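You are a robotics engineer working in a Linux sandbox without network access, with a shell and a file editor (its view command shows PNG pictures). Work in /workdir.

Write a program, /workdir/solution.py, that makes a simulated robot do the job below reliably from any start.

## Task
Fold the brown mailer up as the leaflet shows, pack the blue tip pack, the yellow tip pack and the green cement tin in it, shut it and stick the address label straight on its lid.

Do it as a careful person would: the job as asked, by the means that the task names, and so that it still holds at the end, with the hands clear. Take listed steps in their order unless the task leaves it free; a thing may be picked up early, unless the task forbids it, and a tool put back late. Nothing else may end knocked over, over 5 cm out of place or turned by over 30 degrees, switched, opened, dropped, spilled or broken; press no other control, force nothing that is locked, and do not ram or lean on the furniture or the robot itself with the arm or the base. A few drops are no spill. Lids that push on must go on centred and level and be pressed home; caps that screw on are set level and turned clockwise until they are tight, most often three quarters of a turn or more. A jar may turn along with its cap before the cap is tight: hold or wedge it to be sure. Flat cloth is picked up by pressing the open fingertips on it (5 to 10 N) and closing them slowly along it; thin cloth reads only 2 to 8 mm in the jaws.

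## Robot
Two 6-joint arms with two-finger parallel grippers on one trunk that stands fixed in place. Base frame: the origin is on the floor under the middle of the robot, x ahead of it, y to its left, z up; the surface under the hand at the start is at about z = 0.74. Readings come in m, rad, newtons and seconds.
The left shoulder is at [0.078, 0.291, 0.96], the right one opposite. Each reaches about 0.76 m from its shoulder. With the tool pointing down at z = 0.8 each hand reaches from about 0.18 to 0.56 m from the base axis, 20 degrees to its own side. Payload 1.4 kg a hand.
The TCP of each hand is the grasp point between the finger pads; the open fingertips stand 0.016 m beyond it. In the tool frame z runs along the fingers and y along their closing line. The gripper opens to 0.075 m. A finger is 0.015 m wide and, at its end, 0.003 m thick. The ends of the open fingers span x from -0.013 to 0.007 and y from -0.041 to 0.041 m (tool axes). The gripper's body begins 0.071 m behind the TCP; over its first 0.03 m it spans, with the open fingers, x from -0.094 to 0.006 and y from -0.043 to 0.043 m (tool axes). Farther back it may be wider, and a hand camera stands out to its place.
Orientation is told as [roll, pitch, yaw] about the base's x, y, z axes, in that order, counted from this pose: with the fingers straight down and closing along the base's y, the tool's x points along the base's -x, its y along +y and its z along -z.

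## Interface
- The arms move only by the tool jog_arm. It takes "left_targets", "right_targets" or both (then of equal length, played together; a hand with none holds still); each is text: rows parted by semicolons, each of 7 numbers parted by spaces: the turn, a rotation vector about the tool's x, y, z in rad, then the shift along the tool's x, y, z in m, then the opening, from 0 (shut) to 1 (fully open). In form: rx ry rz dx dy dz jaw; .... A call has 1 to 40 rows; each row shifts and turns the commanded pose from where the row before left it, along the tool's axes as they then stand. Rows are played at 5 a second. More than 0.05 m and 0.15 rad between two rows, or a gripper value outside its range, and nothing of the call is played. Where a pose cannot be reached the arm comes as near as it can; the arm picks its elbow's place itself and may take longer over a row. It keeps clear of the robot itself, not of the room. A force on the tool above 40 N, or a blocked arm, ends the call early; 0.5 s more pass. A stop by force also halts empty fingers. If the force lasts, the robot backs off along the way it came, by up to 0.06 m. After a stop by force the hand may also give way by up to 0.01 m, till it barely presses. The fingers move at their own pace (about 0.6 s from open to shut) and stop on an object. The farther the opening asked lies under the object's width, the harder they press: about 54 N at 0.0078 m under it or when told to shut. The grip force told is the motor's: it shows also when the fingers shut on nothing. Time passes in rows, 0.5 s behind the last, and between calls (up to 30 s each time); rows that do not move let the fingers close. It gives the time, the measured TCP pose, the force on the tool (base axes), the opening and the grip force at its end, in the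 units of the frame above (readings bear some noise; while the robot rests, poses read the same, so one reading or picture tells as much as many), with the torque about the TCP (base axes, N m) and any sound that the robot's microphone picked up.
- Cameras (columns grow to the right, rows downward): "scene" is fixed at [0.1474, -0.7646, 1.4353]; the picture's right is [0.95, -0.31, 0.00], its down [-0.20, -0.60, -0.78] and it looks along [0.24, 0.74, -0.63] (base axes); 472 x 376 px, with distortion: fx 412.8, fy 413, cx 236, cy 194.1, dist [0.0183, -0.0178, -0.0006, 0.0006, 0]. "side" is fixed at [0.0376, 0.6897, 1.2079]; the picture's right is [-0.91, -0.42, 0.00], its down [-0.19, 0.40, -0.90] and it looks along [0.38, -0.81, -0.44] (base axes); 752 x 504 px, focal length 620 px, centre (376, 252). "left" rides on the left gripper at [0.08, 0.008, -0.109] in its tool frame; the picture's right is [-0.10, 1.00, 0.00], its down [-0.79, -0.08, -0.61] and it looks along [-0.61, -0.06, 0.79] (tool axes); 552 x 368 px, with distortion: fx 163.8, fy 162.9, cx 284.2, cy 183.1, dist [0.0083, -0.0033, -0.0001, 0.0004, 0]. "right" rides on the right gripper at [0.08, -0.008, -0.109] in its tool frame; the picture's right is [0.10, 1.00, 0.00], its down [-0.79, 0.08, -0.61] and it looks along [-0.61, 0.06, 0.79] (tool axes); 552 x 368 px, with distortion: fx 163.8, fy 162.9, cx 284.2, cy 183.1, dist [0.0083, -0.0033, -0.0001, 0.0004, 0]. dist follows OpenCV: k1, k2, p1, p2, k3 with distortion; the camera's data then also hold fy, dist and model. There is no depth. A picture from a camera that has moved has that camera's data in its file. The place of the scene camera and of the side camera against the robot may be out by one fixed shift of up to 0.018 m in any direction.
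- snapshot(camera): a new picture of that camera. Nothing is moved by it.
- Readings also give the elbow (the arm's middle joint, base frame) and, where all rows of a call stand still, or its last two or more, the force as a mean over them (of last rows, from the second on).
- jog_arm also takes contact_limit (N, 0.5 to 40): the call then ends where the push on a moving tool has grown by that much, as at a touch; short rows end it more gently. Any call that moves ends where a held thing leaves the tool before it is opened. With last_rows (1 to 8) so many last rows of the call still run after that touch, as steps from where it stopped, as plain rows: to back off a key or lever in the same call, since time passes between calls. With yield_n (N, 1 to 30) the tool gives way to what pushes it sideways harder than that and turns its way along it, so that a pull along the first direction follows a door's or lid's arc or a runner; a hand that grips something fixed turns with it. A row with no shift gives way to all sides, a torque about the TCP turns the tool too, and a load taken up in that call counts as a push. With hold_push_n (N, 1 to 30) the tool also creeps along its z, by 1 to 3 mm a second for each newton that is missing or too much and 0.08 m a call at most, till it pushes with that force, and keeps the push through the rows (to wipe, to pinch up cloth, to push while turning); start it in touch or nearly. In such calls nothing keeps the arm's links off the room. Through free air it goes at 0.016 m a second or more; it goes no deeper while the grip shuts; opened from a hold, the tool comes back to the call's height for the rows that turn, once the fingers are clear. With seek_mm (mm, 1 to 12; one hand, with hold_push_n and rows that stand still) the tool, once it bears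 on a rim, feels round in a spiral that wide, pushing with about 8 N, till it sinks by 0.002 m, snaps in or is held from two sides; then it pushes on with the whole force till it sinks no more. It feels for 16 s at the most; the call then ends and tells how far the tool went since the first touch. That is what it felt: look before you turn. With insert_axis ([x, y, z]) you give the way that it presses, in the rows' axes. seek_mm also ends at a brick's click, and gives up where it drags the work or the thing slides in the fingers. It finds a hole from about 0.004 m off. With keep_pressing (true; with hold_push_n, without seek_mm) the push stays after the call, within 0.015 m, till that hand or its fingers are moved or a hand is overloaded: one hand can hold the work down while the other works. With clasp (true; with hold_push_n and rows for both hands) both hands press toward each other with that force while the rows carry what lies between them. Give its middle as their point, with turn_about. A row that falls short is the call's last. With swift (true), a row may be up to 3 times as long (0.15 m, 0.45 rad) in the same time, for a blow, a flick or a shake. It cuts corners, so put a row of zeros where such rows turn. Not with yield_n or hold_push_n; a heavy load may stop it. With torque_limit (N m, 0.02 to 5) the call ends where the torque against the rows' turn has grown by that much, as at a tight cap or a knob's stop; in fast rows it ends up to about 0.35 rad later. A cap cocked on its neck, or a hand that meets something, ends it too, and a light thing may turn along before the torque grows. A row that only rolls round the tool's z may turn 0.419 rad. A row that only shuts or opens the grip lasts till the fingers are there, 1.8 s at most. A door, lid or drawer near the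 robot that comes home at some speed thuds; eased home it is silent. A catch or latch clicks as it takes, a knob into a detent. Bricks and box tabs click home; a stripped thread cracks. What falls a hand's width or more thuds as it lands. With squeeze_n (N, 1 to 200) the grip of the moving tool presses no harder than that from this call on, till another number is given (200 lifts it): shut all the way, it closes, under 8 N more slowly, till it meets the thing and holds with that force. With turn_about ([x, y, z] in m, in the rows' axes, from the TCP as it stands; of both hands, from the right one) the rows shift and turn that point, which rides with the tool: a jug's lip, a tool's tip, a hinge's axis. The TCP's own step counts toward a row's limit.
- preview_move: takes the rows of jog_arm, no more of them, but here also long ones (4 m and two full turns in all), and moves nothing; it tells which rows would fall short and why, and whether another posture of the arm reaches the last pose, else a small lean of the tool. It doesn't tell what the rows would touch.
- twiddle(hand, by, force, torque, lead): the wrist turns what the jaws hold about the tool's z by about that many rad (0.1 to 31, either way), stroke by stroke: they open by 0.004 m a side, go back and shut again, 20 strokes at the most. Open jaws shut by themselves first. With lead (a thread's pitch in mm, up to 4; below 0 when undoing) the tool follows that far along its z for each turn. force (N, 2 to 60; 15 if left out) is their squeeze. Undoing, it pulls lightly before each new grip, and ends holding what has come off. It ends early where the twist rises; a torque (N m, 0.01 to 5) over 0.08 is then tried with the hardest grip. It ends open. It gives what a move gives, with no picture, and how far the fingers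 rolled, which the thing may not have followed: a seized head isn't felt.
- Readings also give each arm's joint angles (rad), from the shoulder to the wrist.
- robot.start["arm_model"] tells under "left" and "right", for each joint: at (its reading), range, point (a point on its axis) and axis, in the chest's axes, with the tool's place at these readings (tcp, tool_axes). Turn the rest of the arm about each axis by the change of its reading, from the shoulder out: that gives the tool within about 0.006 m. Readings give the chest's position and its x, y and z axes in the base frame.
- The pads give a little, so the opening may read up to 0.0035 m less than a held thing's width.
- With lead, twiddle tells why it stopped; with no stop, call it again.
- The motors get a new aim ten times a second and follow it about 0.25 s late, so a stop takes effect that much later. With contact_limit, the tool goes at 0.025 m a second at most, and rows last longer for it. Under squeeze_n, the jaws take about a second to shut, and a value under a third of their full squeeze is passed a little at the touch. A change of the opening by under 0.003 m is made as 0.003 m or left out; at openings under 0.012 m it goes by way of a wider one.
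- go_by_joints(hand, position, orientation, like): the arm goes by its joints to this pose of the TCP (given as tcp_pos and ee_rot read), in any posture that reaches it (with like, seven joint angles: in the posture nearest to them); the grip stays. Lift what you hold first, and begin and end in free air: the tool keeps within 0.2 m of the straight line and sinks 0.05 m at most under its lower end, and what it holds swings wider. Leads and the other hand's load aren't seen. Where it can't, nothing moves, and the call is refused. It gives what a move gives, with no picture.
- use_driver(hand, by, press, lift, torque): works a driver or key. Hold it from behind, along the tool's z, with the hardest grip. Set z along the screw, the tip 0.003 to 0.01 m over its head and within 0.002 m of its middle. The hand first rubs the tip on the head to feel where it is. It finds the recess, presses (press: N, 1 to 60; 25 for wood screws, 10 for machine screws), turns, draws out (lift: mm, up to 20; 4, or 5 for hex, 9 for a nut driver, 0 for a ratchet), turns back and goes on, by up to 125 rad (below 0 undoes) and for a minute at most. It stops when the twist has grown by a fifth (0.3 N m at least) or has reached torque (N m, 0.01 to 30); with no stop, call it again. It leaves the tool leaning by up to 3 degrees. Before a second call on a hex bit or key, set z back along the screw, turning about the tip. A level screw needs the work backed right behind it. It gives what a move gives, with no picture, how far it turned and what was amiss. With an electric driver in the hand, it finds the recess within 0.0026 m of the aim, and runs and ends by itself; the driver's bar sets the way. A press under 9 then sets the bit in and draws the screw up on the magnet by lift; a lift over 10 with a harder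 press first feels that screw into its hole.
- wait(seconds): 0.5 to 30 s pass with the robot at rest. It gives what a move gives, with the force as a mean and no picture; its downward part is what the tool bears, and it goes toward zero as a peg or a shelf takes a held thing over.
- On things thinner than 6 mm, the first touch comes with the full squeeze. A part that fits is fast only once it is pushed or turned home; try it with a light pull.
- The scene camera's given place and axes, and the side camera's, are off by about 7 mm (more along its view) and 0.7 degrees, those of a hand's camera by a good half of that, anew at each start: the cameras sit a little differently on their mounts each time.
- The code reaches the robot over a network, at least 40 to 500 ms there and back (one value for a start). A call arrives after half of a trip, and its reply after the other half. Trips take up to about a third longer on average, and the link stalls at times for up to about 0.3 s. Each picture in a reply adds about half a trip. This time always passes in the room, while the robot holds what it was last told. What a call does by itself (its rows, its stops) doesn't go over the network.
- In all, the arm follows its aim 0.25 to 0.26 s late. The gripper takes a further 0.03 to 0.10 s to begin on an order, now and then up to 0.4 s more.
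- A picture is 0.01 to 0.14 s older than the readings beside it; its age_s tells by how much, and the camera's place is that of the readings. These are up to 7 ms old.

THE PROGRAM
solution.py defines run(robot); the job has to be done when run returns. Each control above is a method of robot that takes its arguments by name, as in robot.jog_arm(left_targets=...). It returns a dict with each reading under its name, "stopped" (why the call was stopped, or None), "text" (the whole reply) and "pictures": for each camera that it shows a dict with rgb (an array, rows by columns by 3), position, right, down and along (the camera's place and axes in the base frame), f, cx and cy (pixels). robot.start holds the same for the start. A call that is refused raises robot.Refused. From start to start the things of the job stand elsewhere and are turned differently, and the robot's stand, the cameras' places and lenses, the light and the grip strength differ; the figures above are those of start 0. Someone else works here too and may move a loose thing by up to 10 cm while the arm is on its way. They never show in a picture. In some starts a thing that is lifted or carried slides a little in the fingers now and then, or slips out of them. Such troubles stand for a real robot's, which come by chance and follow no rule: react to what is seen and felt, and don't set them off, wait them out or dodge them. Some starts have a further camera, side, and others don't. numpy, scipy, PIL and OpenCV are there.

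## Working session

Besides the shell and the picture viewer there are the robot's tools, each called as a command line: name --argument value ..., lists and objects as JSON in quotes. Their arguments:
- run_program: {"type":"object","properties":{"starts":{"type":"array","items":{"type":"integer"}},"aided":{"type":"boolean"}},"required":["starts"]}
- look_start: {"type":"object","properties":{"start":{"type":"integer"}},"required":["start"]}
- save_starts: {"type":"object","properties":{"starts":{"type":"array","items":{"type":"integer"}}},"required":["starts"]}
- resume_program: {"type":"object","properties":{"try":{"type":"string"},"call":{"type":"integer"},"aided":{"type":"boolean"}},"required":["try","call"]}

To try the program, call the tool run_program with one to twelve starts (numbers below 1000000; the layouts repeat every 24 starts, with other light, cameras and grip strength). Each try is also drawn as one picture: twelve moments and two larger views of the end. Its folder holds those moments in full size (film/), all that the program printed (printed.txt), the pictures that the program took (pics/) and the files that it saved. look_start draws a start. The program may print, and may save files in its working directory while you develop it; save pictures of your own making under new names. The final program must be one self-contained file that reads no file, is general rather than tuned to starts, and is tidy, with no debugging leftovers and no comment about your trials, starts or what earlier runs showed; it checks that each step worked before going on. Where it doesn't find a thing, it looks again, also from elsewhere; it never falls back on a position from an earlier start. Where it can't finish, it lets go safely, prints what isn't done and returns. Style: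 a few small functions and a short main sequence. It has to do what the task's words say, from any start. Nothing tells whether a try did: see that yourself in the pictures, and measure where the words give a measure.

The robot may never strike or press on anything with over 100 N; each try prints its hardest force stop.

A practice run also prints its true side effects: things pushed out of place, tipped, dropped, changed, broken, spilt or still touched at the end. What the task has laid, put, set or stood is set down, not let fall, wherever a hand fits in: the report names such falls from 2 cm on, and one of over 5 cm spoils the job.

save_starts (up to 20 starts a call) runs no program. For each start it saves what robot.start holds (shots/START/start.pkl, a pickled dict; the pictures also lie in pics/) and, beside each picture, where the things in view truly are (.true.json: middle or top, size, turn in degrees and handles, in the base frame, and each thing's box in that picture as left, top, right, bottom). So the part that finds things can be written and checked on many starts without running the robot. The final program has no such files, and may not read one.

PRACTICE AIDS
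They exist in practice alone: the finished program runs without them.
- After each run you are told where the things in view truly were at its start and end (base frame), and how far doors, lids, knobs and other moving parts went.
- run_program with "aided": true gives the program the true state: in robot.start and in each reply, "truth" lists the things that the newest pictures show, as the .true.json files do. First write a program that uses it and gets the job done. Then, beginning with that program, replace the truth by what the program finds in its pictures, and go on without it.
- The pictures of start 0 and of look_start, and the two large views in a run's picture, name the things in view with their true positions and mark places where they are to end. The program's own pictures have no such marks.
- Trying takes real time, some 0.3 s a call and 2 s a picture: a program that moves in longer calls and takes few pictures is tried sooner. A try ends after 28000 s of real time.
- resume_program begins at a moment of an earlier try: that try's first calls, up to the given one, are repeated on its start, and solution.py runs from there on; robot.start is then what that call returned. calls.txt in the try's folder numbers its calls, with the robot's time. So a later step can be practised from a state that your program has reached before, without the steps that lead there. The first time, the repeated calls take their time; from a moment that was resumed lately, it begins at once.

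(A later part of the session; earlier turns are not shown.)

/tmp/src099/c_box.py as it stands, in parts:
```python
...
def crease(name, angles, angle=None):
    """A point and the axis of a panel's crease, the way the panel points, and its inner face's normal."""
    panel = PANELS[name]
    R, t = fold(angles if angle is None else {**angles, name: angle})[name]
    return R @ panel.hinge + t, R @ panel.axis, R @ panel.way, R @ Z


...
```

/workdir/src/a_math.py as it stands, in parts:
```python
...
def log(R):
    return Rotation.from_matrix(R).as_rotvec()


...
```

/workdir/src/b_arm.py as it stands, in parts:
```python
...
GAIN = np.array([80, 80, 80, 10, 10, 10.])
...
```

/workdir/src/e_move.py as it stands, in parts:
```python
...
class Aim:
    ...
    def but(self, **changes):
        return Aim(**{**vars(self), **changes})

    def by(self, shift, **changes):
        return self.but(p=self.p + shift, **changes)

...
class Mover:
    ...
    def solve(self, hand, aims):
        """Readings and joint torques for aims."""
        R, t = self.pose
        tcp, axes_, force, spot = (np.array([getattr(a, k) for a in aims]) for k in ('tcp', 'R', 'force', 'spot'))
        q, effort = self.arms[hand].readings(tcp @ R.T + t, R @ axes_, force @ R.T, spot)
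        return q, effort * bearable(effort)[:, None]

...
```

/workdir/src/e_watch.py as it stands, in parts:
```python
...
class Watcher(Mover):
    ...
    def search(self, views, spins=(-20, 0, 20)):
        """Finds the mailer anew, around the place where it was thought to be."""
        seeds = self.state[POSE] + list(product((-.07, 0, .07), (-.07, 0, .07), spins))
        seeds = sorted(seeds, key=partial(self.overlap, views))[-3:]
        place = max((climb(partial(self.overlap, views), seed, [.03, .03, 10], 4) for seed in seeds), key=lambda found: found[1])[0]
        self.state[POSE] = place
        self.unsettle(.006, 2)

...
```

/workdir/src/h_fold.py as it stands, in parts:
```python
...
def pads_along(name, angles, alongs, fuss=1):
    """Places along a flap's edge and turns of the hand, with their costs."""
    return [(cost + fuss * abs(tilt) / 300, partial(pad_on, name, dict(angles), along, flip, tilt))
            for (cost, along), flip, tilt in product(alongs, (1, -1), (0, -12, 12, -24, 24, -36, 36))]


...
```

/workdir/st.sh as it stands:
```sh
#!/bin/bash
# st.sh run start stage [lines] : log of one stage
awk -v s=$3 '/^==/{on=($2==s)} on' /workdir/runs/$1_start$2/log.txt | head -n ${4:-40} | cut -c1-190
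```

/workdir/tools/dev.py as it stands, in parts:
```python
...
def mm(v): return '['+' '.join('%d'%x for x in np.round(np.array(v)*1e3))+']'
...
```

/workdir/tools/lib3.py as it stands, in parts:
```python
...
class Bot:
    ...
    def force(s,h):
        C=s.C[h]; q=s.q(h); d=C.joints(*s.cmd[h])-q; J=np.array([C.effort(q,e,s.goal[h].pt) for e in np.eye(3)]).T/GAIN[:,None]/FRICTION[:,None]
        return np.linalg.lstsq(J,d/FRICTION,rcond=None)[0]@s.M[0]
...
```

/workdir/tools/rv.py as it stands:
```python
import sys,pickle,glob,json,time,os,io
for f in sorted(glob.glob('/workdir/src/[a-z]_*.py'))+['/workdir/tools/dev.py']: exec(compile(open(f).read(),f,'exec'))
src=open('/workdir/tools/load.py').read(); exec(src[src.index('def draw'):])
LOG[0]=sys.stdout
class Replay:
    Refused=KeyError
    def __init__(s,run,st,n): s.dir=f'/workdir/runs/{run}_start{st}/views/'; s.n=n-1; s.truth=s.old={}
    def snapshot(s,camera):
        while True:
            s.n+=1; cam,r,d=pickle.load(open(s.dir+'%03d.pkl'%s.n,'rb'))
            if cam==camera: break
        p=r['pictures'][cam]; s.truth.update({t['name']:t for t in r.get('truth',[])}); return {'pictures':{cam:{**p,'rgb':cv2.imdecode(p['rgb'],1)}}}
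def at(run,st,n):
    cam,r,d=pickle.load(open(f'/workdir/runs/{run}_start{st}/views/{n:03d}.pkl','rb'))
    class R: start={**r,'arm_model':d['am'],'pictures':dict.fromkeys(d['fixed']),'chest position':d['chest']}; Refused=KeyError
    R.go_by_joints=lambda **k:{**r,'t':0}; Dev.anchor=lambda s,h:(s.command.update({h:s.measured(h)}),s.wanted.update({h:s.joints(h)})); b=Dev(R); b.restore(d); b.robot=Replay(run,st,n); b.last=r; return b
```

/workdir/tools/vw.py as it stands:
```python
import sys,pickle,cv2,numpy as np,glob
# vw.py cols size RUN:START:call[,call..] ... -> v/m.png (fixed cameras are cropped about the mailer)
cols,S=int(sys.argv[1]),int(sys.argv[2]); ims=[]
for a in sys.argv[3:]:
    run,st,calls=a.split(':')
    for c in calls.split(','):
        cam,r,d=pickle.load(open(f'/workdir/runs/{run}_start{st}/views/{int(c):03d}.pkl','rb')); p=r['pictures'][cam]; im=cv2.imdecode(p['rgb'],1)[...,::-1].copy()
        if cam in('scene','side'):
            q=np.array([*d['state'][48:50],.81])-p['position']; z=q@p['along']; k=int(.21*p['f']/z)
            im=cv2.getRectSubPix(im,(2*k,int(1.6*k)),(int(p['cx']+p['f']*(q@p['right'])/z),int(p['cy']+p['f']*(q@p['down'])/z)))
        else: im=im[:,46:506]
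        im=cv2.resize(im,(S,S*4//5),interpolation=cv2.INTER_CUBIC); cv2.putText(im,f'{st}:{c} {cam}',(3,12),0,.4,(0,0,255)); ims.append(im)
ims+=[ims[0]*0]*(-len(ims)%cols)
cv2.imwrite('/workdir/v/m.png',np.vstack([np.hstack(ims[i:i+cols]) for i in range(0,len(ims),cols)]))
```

```bash
cd /workdir && ./st.sh 140 132 4 75 | grep -v 'found\|anchor\|NOTE' | cut -c1-125; ./st.sh 140 129 4 42 | grep -v 'found\|anchor\|NOTE' | tail -28 | cut -c1-125
```

```text
== 4 stand_front call 66 t 89.3
  pair 0 52 0.89 [26 62 57 112] 1.01 [25 152 143 75] [56]
  look 69 l q0.90 n137 [402 -74] -81.0 err[-1 -1] -0.1 
  look 72 r q0.97 n154 [402 -72] -80.8 err[0 1] 0.1 
  floor 73 r [154 -85 -2] d[1 -2 -2] F[0 0 -2] w44.9 
  seated 74 r [146 -83 -2] d[-2 0 -1] F[-6 0 -10] w45.5 
  pried 75 r [136 -82 32] d[1 1 -2] F[-6 0 -2] w45.5 
  look 79 lrs q0.69 n453 [403 -72] -80.9 err[1 0] 0.0 rfe13(14)
  pair 7 37 0.22 [20 24 41 192] 0.42 [19 128 27 147] [53]
  look 82 l q0.99 n155 [404 -71] -80.8 err[1 1] 0.2 
  look 85 r q0.95 n141 [403 -72] -80.7 err[1 0] 0.2 
  floor 86 r [125 -132 1] d[-1 0 1] F[1 5 -10] w29.9 
  wedged 87 r [115 -118 5] d[10 4 4] F[-5 4 -3] w30.1 
  follow 85 r [117 -119 32] d[0 0 0] F[0 0 0] w29.9 
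  FAILED 90 a move was cut short: stopped in row 2 (right hand): the arm was blocked (hand on something outside); the command
  look 98 lrsS q0.86 n1115 [405 -72] -79.5 err[1 -1] 0.5 
  look 102 lrsS q0.84 n1119 [405 -72] -79.5 err[1 -1] 0.5 
  pair 7 37 0.21 [20 24 41 188] 0.41 [19 128 27 148] [55]
  look 113 l q0.99 n188 [405 -72] -79.4 err[0 0] 0.5 rfe16(15)
  look 116 r q0.86 n143 [406 -72] -79.1 err[2 0] 0.8 
  floor 117 r [126 -134 1] d[0 -3 1] F[1 6 -10] w29.9 
  FAILED 120 a move was cut short: stopped in row 10 (right hand): the arm was blocked (hand on something outside); the comma
  look 128 lrsS q0.94 n1118 [408 -70] -78.7 err[0 -1] 0.2 
  look 132 lrsS q0.92 n1117 [408 -70] -78.7 err[0 -1] 0.2 
  pair 7 37 0.22 [20 24 41 185] 0.40 [20 131 27 147] [55]
  astray 142 l [-68 -13 50] d[2 2 2] F[1 0 -1] w30.1 
  look 145 l q0.99 n187 [409 -70] -78.6 err[1 0] 0.3 
  look 148 r q0.91 n136 [409 -70] -78.5 err[1 0] 0.4 
  floor 149 r [126 -133 1] d[0 -1 1] F[1 3 -7] w29.9 
  wedged 150 r [111 -120 4] d[6 2 3] F[-4 3 1] w30.1 
  follow 85 r [114 -119 31] d[0 0 0] F[0 0 0] w29.9 
  FAILED 153 a move was cut short: stopped in row 2 (right hand): the arm was blocked (hand on something outside); the comman
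  look 161 lrsS q0.92 n1113 [412 -69] -76.6 err[0 -1] 0.3 
  look 165 lrsS q0.92 n1117 [412 -69] -76.6 err[0 -1] 0.3 
  pair 7 37 0.22 [20 27 41 180] 0.39 [20 132 28 147] [57]
  look 176 l q0.98 n193 [411 -69] -76.6 err[0 -1] 0.3 
  look 179 r q0.95 n133 [411 -68] -76.2 err[0 0] 0.7 
  floor 180 r [124 -132 1] d[-2 -1 1] F[1 4 -7] w29.9 
  wedged 181 r [110 -121 4] d[5 2 3] F[-4 6 -2] w30.4 
  follow 85 r [109 -66 68] d[5 -3 1] F[-1 3 -2] w30.1 
  pinch 188 r [110 -57 67] d[-5 4 8] F[1 4 -6] w1.8 
  look 192 lrs q0.98 n488 [415 -68] -74.4 err[0 -2] -0.4 FR41(43) rfe-1(-3)
  pair 15 95 0.40 [54 77 30 121] 0.29 [22 219 11 74] [51]
  look 195 l q0.89 n132 [416 -66] -74.4 err[2 1] -0.5 
  look 198 r q0.77 n108 [415 -67] -74.4 err[1 -1] -0.4 
  follow 148 r [52 -8 40] d[2 -2 5] F[-2 4 -7] w30.4 
  over 207 r [52 -8 40] d[2 -2 5] F[-2 4 -7] w30.4 
  look 216 lrsS q0.64 n682 [417 -67] -73.1 err[0 -1] -0.1 FR30(72) rfe-1(-6)
  FAILED 216 the front has not stayed up
  astray 219 l [-80 66 48] d[-1 -1 -2] F[-1 0 1] w39.8 
  look 225 lrsS q0.76 n1134 [417 -67] -73.0 err[0 -1] -0.1 FR71(72) rfe-7(-6)
  look 229 lrsS q0.86 n1139 [417 -67] -73.0 err[0 -1] -0.1 
  look 87 lrs q0.99 n425 [430 -82] -85.7 err[0 -1] 0.0 rfe17(17)
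  pair 7 37 0.35 [20 31 41 223] 0.27 [19 161 25 62] [46]
  look 90 l q0.99 n165 [432 -81] -85.6 err[2 -1] 0.2 
  look 93 r q0.97 n124 [431 -81] -85.8 err[1 -1] -0.0 
  floor 94 r [127 -133 2] d[1 -1 2] F[1 3 -7] w29.9 
  wedged 95 r [112 -124 6] d[7 -1 3] F[-3 6 -5] w30.1 
  follow 85 r [105 -61 67] d[1 2 0] F[0 0 1] w29.9 
  pinch 102 r [113 -46 64] d[-2 16 4] F[0 0 0] w0.0 
  FAILED 102 the right hand missed its grip
  look 110 lrsS q0.98 n996 [432 -80] -84.2 err[-1 0] -0.4 
  look 114 lrsS q0.98 n997 [432 -80] -84.2 err[-1 0] -0.4 
  pair 7 37 0.36 [20 36 41 221] 0.29 [19 162 25 69] [48]
  look 125 l q0.99 n182 [434 -80] -84.1 err[1 -1] -0.3 
  look 128 r q0.97 n125 [433 -79] -84.1 err[0 1] -0.3 
  floor 129 r [126 -132 2] d[0 0 2] F[1 2 -6] w29.9 
  wedged 130 r [111 -124 4] d[6 -1 1] F[-4 4 -1] w30.1 
  follow 85 r [103 -66 67] d[-1 -2 1] F[0 0 -1] w29.9 
  pinch 137 r [111 -48 63] d[-4 14 4] F[0 0 0] w0.0 
  FAILED 137 the right hand missed its grip
  astray 140 l [-72 -11 57] d[-1 -1 0] F[-1 0 1] w39.8 
  look 146 lrsS q0.98 n987 [434 -79] -82.8 err[-1 0] -0.0 
  look 150 lrsS q0.98 n979 [434 -79] -82.8 err[-1 0] -0.0 
  pair 7 37 0.35 [20 40 41 218] 0.28 [20 162 26 69] [49]
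  look 161 l q0.99 n184 [436 -80] -82.7 err[1 -1] 0.0 
  look 164 r q0.96 n127 [435 -78] -82.7 err[0 0] 0.1 
  floor 165 r [126 -134 2] d[0 -2 2] F[1 3 -7] w29.9 
  wedged 166 r [111 -124 6] d[6 -1 3] F[-3 5 -3] w30.4 
  follow 85 r [111 -70 67] d[7 -7 1] F[-1 3 0] w30.1 
```

```bash
cd /workdir && cat > /tmp/t.py <<'E'
import glob,re
for d in sorted(glob.glob('/workdir/runs/138_start*')+glob.glob('/workdir/runs/139_start*')+glob.glob('/workdir/runs/140_start*'),key=lambda d:int(d.split('start')[1])):
    L=open(d+'/log.txt').read(); L=L[L.index('== 4'):L.index('== 5')]
    rfe=None
    for m in re.finditer(r'(rfe\d+\((\d+)\))|look \d+ r q\S+ n\d+ \[\d+ -?\d+\] (\S+) (err\[.*?\] \S+) *\n  floor \d+ r \[(1[12]\d) (-1\d\d) (-?\d+)\] \S+ \S+ \S+ F\[(.*?)\].*\n(.*)\n(.*)\n(.*)\n',L):
        if m[1]: rfe=m[2]; continue
        f=lambda s:re.sub(r' w.*','',re.sub(r'^ *(\w)\w+ \d+ r ',r'\1',s))[:44]
        w=re.search(r' w(\S+)',m[11])
        print(d.split('start')[1],'e'+str(rfe),m[4][3:],'z'+m[7],m[8].split()[2],'|',re.sub(r' d\[.*?\]','',f(m[9])),'|',re.sub(r' d\[.*?\]','',f(m[10])),'|',w[1] if w and 'pinch' in m[11] else 'X')
E
python3 /tmp/t.py
```

```text
90 e18 [1 1] 0.3 z1 -4 | w[118 -123 3] F[-5 4 0] | f[116 -63 68] F[-2 3 0] | 1.9
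91 e17 [0 0] 0.2 z1 -4 | w[114 -125 2] F[-4 4 0] | f[114 -70 66] F[-1 4 0] | 1.8
92 e17 [1 2] 0.2 z2 -4 | w[114 -127 2] F[-4 5 -1] | f[114 -66 68] F[-2 3 -1] | 1.7
93 e16 [-1 0] 0.5 z1 -7 | w[116 -124 3] F[-4 4 -1] | f[115 -64 67] F[-2 3 0] | 2.0
94 e18 [1 1] -0.3 z1 -5 | w[119 -126 2] F[-5 5 -1] | f[116 -66 68] F[-2 3 0] | 1.8
95 e16 [1 0] -0.6 z1 -6 | w[119 -124 4] F[-5 4 -2] | f[115 -64 69] F[-2 3 0] | 2.0
96 e19 [0 2] 0.4 z1 -6 | w[114 -124 2] F[-4 4 0] | f[113 -63 69] F[-1 3 -1] | 1.9
97 e17 [0 1] -0.4 z2 -8 |   NOTE 112 stopped in row 10 (left hand): th |   anchor 113 left [1 1 0] 0.9 | X
97 e17 [1 0] -0.0 z2 -5 | w[116 -124 3] F[-4 4 -2] | f[113 -67 69] F[-1 3 -1] | 1.8
98 e18 [2 0] 0.2 z2 -8 | w[114 -125 3] F[-4 5 -2] | f[114 -65 69] F[-1 3 -1] | 1.8
99 e16 [2 -1] -0.6 z1 -11 | w[112 -122 2] F[-5 1 4] | f[111 -64 69] F[-1 3 -1] | 1.9
100 e17 [1 1] -0.8 z2 -5 | w[115 -124 1] F[-4 3 2] | f[115 -66 67] F[-2 3 0] | 1.7
101 e18 [2 1] 0.3 z3 -7 | w[115 -122 5] F[-4 4 0] | f[115 -66 68] F[-1 3 -1] | 2.2
102 e17 [0 1] -0.4 z2 -4 | w[117 -125 4] F[-4 3 1] | f[116 -65 68] F[-2 3 0] | 1.6
103 e17 [-1 1] -0.2 z-4 -1 | w[115 -125 2] F[-4 2 2] | f[115 -68 67] F[-2 3 0] | 2.2
105 e17 [0 0] -0.2 z3 -13 | w[110 -123 3] F[-4 3 1] | f[110 -60 69] F[-1 3 0] | 1.7
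106 e17 [2 -1] 0.0 z2 -6 | w[117 -126 2] F[-4 3 1] | f[114 -66 68] F[-2 3 -1] | 2.0
107 e18 [3 -1] -0.7 z2 -6 | w[119 -124 3] F[-5 4 -1] | f[117 -64 68] F[-2 3 -1] | 1.9
108 e16 [1 0] 0.7 z2 -9 | w[113 -121 6] F[-4 5 -2] | f[113 -54 69] F[-2 2 1] | 1.9
109 e17 [1 0] -0.5 z1 -6 | w[111 -124 2] F[-4 4 1] | f[112 -66 67] F[-1 3 0] | 1.8
110 e17 [2 0] 0.8 z-4 0 | w[111 -125 3] F[-4 5 -1] | f[113 -66 67] F[-1 3 0] | 1.7
111 e16 [1 1] 0.3 z2 -8 | w[110 -125 2] F[-4 4 0] | f[113 -67 68] F[-2 3 -1] | 1.9
112 e20 [0 1] 0.3 z2 -3 | w[116 -125 2] F[-4 4 0] | f[114 -63 68] F[-1 3 0] | 2.0
113 e17 [0 2] -0.1 z-4 0 | w[111 -126 2] F[-4 4 0] | f[112 -64 68] F[-1 3 -1] | 1.7
126 e19 [0 1] 0.1 z3 -4 | w[115 -124 4] F[-4 4 0] | f[115 -60 69] F[-2 3 0] | 1.6
127 e17 [0 1] -0.5 z-4 0 | w[110 -124 5] F[-4 5 -1] | f[112 -64 68] F[-1 3 0] | 1.8
128 e17 [1 2] -0.9 z-4 2 | w[113 -124 2] F[-4 3 1] | f[113 -65 68] F[-1 3 0] | 1.7
129 e17 [1 -1] -0.0 z2 -7 | w[112 -124 6] F[-3 6 -5] | f[105 -61 67] F[0 0 1] | 0.0
129 e17 [0 1] -0.3 z2 -6 | w[111 -124 4] F[-4 4 -1] | f[103 -66 67] F[0 0 -1] | 0.0
129 e17 [0 0] 0.1 z2 -7 | w[111 -124 6] F[-3 5 -3] | f[111 -70 67] F[-1 3 0] | 2.2
130 e17 [2 -1] 0.6 z2 -5 | w[113 -124 3] F[-4 4 -2] | f[113 -67 68] F[-1 3 -1] | 2.1
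131 e16 [1 0] -0.1 z2 -5 | w[115 -124 3] F[-4 4 -1] | f[114 -66 68] F[-2 3 -1] | 1.8
132 e14 [1 0] 0.2 z1 -10 | w[115 -118 5] F[-5 4 -3] |   NOTE 88 stopped in row 2 (right hand): the | X
132 e15 [2 0] 0.8 z1 -10 |   NOTE 118 stopped in row 10 (right hand): t |   anchor 119 left [1 1 -2] 0.9 | X
132 e15 [1 0] 0.4 z1 -7 | w[111 -120 4] F[-4 3 1] |   NOTE 151 stopped in row 2 (right hand): th | X
132 e15 [0 0] 0.7 z1 -7 | w[110 -121 4] F[-4 6 -2] | f[109 -66 68] F[-1 3 -2] | 1.8
133 e17 [2 0] 0.3 z2 -4 | w[110 -124 3] F[-4 3 1] | f[112 -65 67] F[-1 3 0] | 2.0
134 e16 [2 -1] 0.4 z-5 1 | w[110 -125 2] F[-3 4 0] | f[111 -67 66] F[-1 3 0] | 2.0
135 e15 [1 1] 0.6 z2 -6 | w[114 -125 2] F[-4 3 1] | f[115 -64 69] F[-2 3 0] | 1.9
136 e20 [1 1] 0.7 z1 -3 | w[117 -124 1] F[-5 4 0] | f[115 -66 68] F[-1 3 0] | 2.0
137 e17 [1 1] -0.5 z-4 0 | w[113 -127 2] F[-4 4 1] | f[104 -64 67] F[0 0 0] | 0.0
137 e17 [1 0] 0.2 z-5 -1 | w[112 -127 4] F[-4 5 -1] | f[113 -63 68] F[-2 3 -1] | 1.9
```

```bash
cd /workdir && cat > /tmp/t.py <<'E'
exec(open('/workdir/tools/rv.py').read())
for run,st,n in ('140','132',85),('140','129',93),('140','131',0),('138','94',0):
    L=open(f'/workdir/runs/{run}_start{st}/log.txt').read(); L=L[L.index('== 4'):L.index('== 5')]
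    n=n or int(re.findall(r'look (\d+) r ',L)[1]); b=at(run,st,n)
    pad=pads_along('front', {}, [(0, -.104)], 20)[7][1]
    def at_(a):
        out, face = crease('front', {}, a)[2:]
        return pad(a, np.interp(a, [35, 85], [30, 8]), .008).but(force=-out * np.interp(a, [35, 67], [5.5, 0]) + face * np.interp(a, [0, 14, 40], [0, 4, 2.5]))
    entry = pad(0, 30).by([.022, -.002, .002])
    for a in entry.by([-.021, .009, 0], force=[-3, 3.5, 1]),at_(5),at_(12),at_(22):
        q,e=b.solve('right',[a]); q2=b.solve('right',[a.but(p=np.array([.115,-.124,.003]))])[0]
        print(st,mm(a.p),a.force.round(1),np.round(e/GAIN*1e3)[0],np.round((q+e/GAIN-q2)*1e3)[0])
E
python3 /tmp/t.py; python3 tools/vw.py 3 480 140:132:635,636,637,654,655,656
```

```text
132 [105 -123 2] [-3.   3.5  1. ] [   5.  -15.  -29. -114.  -12.  -11.] [ 44.  10. -59. -97.   5.  26.]
132 [104 -126 -1] [0.  5.6 0.9] [  -5.  -14.  -27. -108.   50.  -23.] [  47.   24.  -51. -106.   73.   27.]
132 [104 -124 8] [0.  6.1 2.2] [  -6.  -18.  -32. -125.   63.  -28.] [ 43. -38. -66. -57.  84.  18.]
132 [104 -121 21] [0.  6.4 1.2] [  -6.  -15.  -32. -126.   57.  -27.] [  31. -105.  -87.   30.   73.    8.]
129 [105 -123 2] [-3.   3.5  1. ] [   6.  -16.  -29. -114.  -15.  -11.] [ 40.   4. -58. -95.  -1.  21.]
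129 [104 -126 -1] [0.  5.6 0.9] [  -6.  -15.  -29. -113.   46.  -24.] [  39.   14.  -51. -108.   65.   19.]
129 [104 -124 8] [0.  6.1 2.2] [  -7.  -20.  -33. -131.   58.  -28.] [ 35. -37. -63. -73.  77.  11.]
129 [104 -121 21] [0.  6.4 1.2] [  -7.  -17.  -33. -131.   53.  -27.] [ 25. -92. -82.   1.  67.   3.]
131 [105 -123 2] [-3.   3.5  1. ] [   1.  -15.  -27. -108.   17.  -11.] [ 19.  10. -68. -85.  22.   8.]
131 [104 -126 -1] [0.  5.6 0.9] [-12. -11. -19. -75.  75. -24.] [ 17.  23. -57. -60.  84.   7.]
131 [104 -124 8] [0.  6.1 2.2] [-13. -16. -23. -86.  91. -28.] [ 12. -19. -67. -28.  99.  -2.]
131 [104 -121 21] [0.  6.4 1.2] [-14. -13. -23. -89.  86. -27.] [ -0. -63. -81.  25.  90. -13.]
94 [105 -123 2] [-3.   3.5  1. ] [  -1.  -15.  -26. -103.   28.  -11.] [ 12.  11. -68. -81.  31.   3.]
94 [104 -126 -1] [0.  5.6 0.9] [-14. -10. -16. -60.  84. -24.] [ 10.  26. -57. -43.  90.   2.]
94 [104 -124 8] [0.  6.1 2.2] [-15. -14. -19. -67. 101. -28.] [  5. -13. -66. -11. 106.  -7.]
94 [104 -121 21] [0.  6.4 1.2] [-16. -11. -19. -71.  96. -27.] [ -9. -55. -78.  36.  98. -19.]
```

View /workdir/v/m.png

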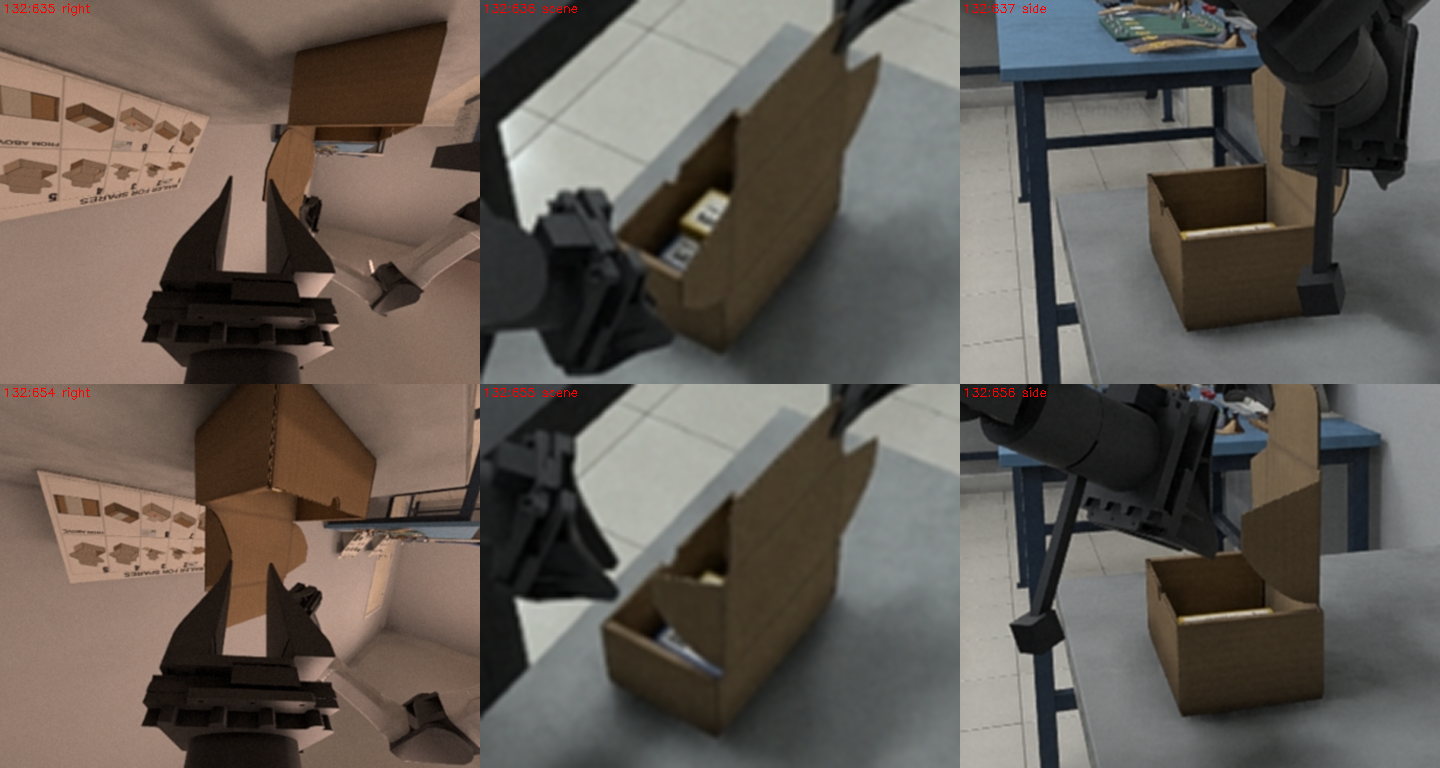

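```bash
cd /workdir && wc -l src/* && cat final.sh mk.sh
```

```text
    51 src/a_math.py
   138 src/b_arm.py
   102 src/c_box.py
   243 src/d_see.py
   302 src/e_move.py
   200 src/e_watch.py
   218 src/f_hand.py
   215 src/g_place.py
   356 src/h_fold.py
   128 src/i_pack.py
   135 src/j_shut.py
   152 src/k_label.py
    42 src/z_main.py
  2282 total
#!/bin/bash
# final-form solution.py: sources without the trace lines
cd /workdir; cat src/[a-z]_*.py | grep -v '^ *self\.trace(' > solution.py; python3 -m py_compile solution.py && grep -c '' solution.py; grep -n 'trace' solution.py; python3 -m pyflakes solution.py 2>/dev/null
#!/bin/bash
# mk.sh 'develop args' [extra file]  -> dev solution.py
cd /workdir; cat src/[a-z]_*.py tools/dev.py $2 > solution.py; echo "run=develop($1)" >> solution.py; python3 -m py_compile solution.py
```

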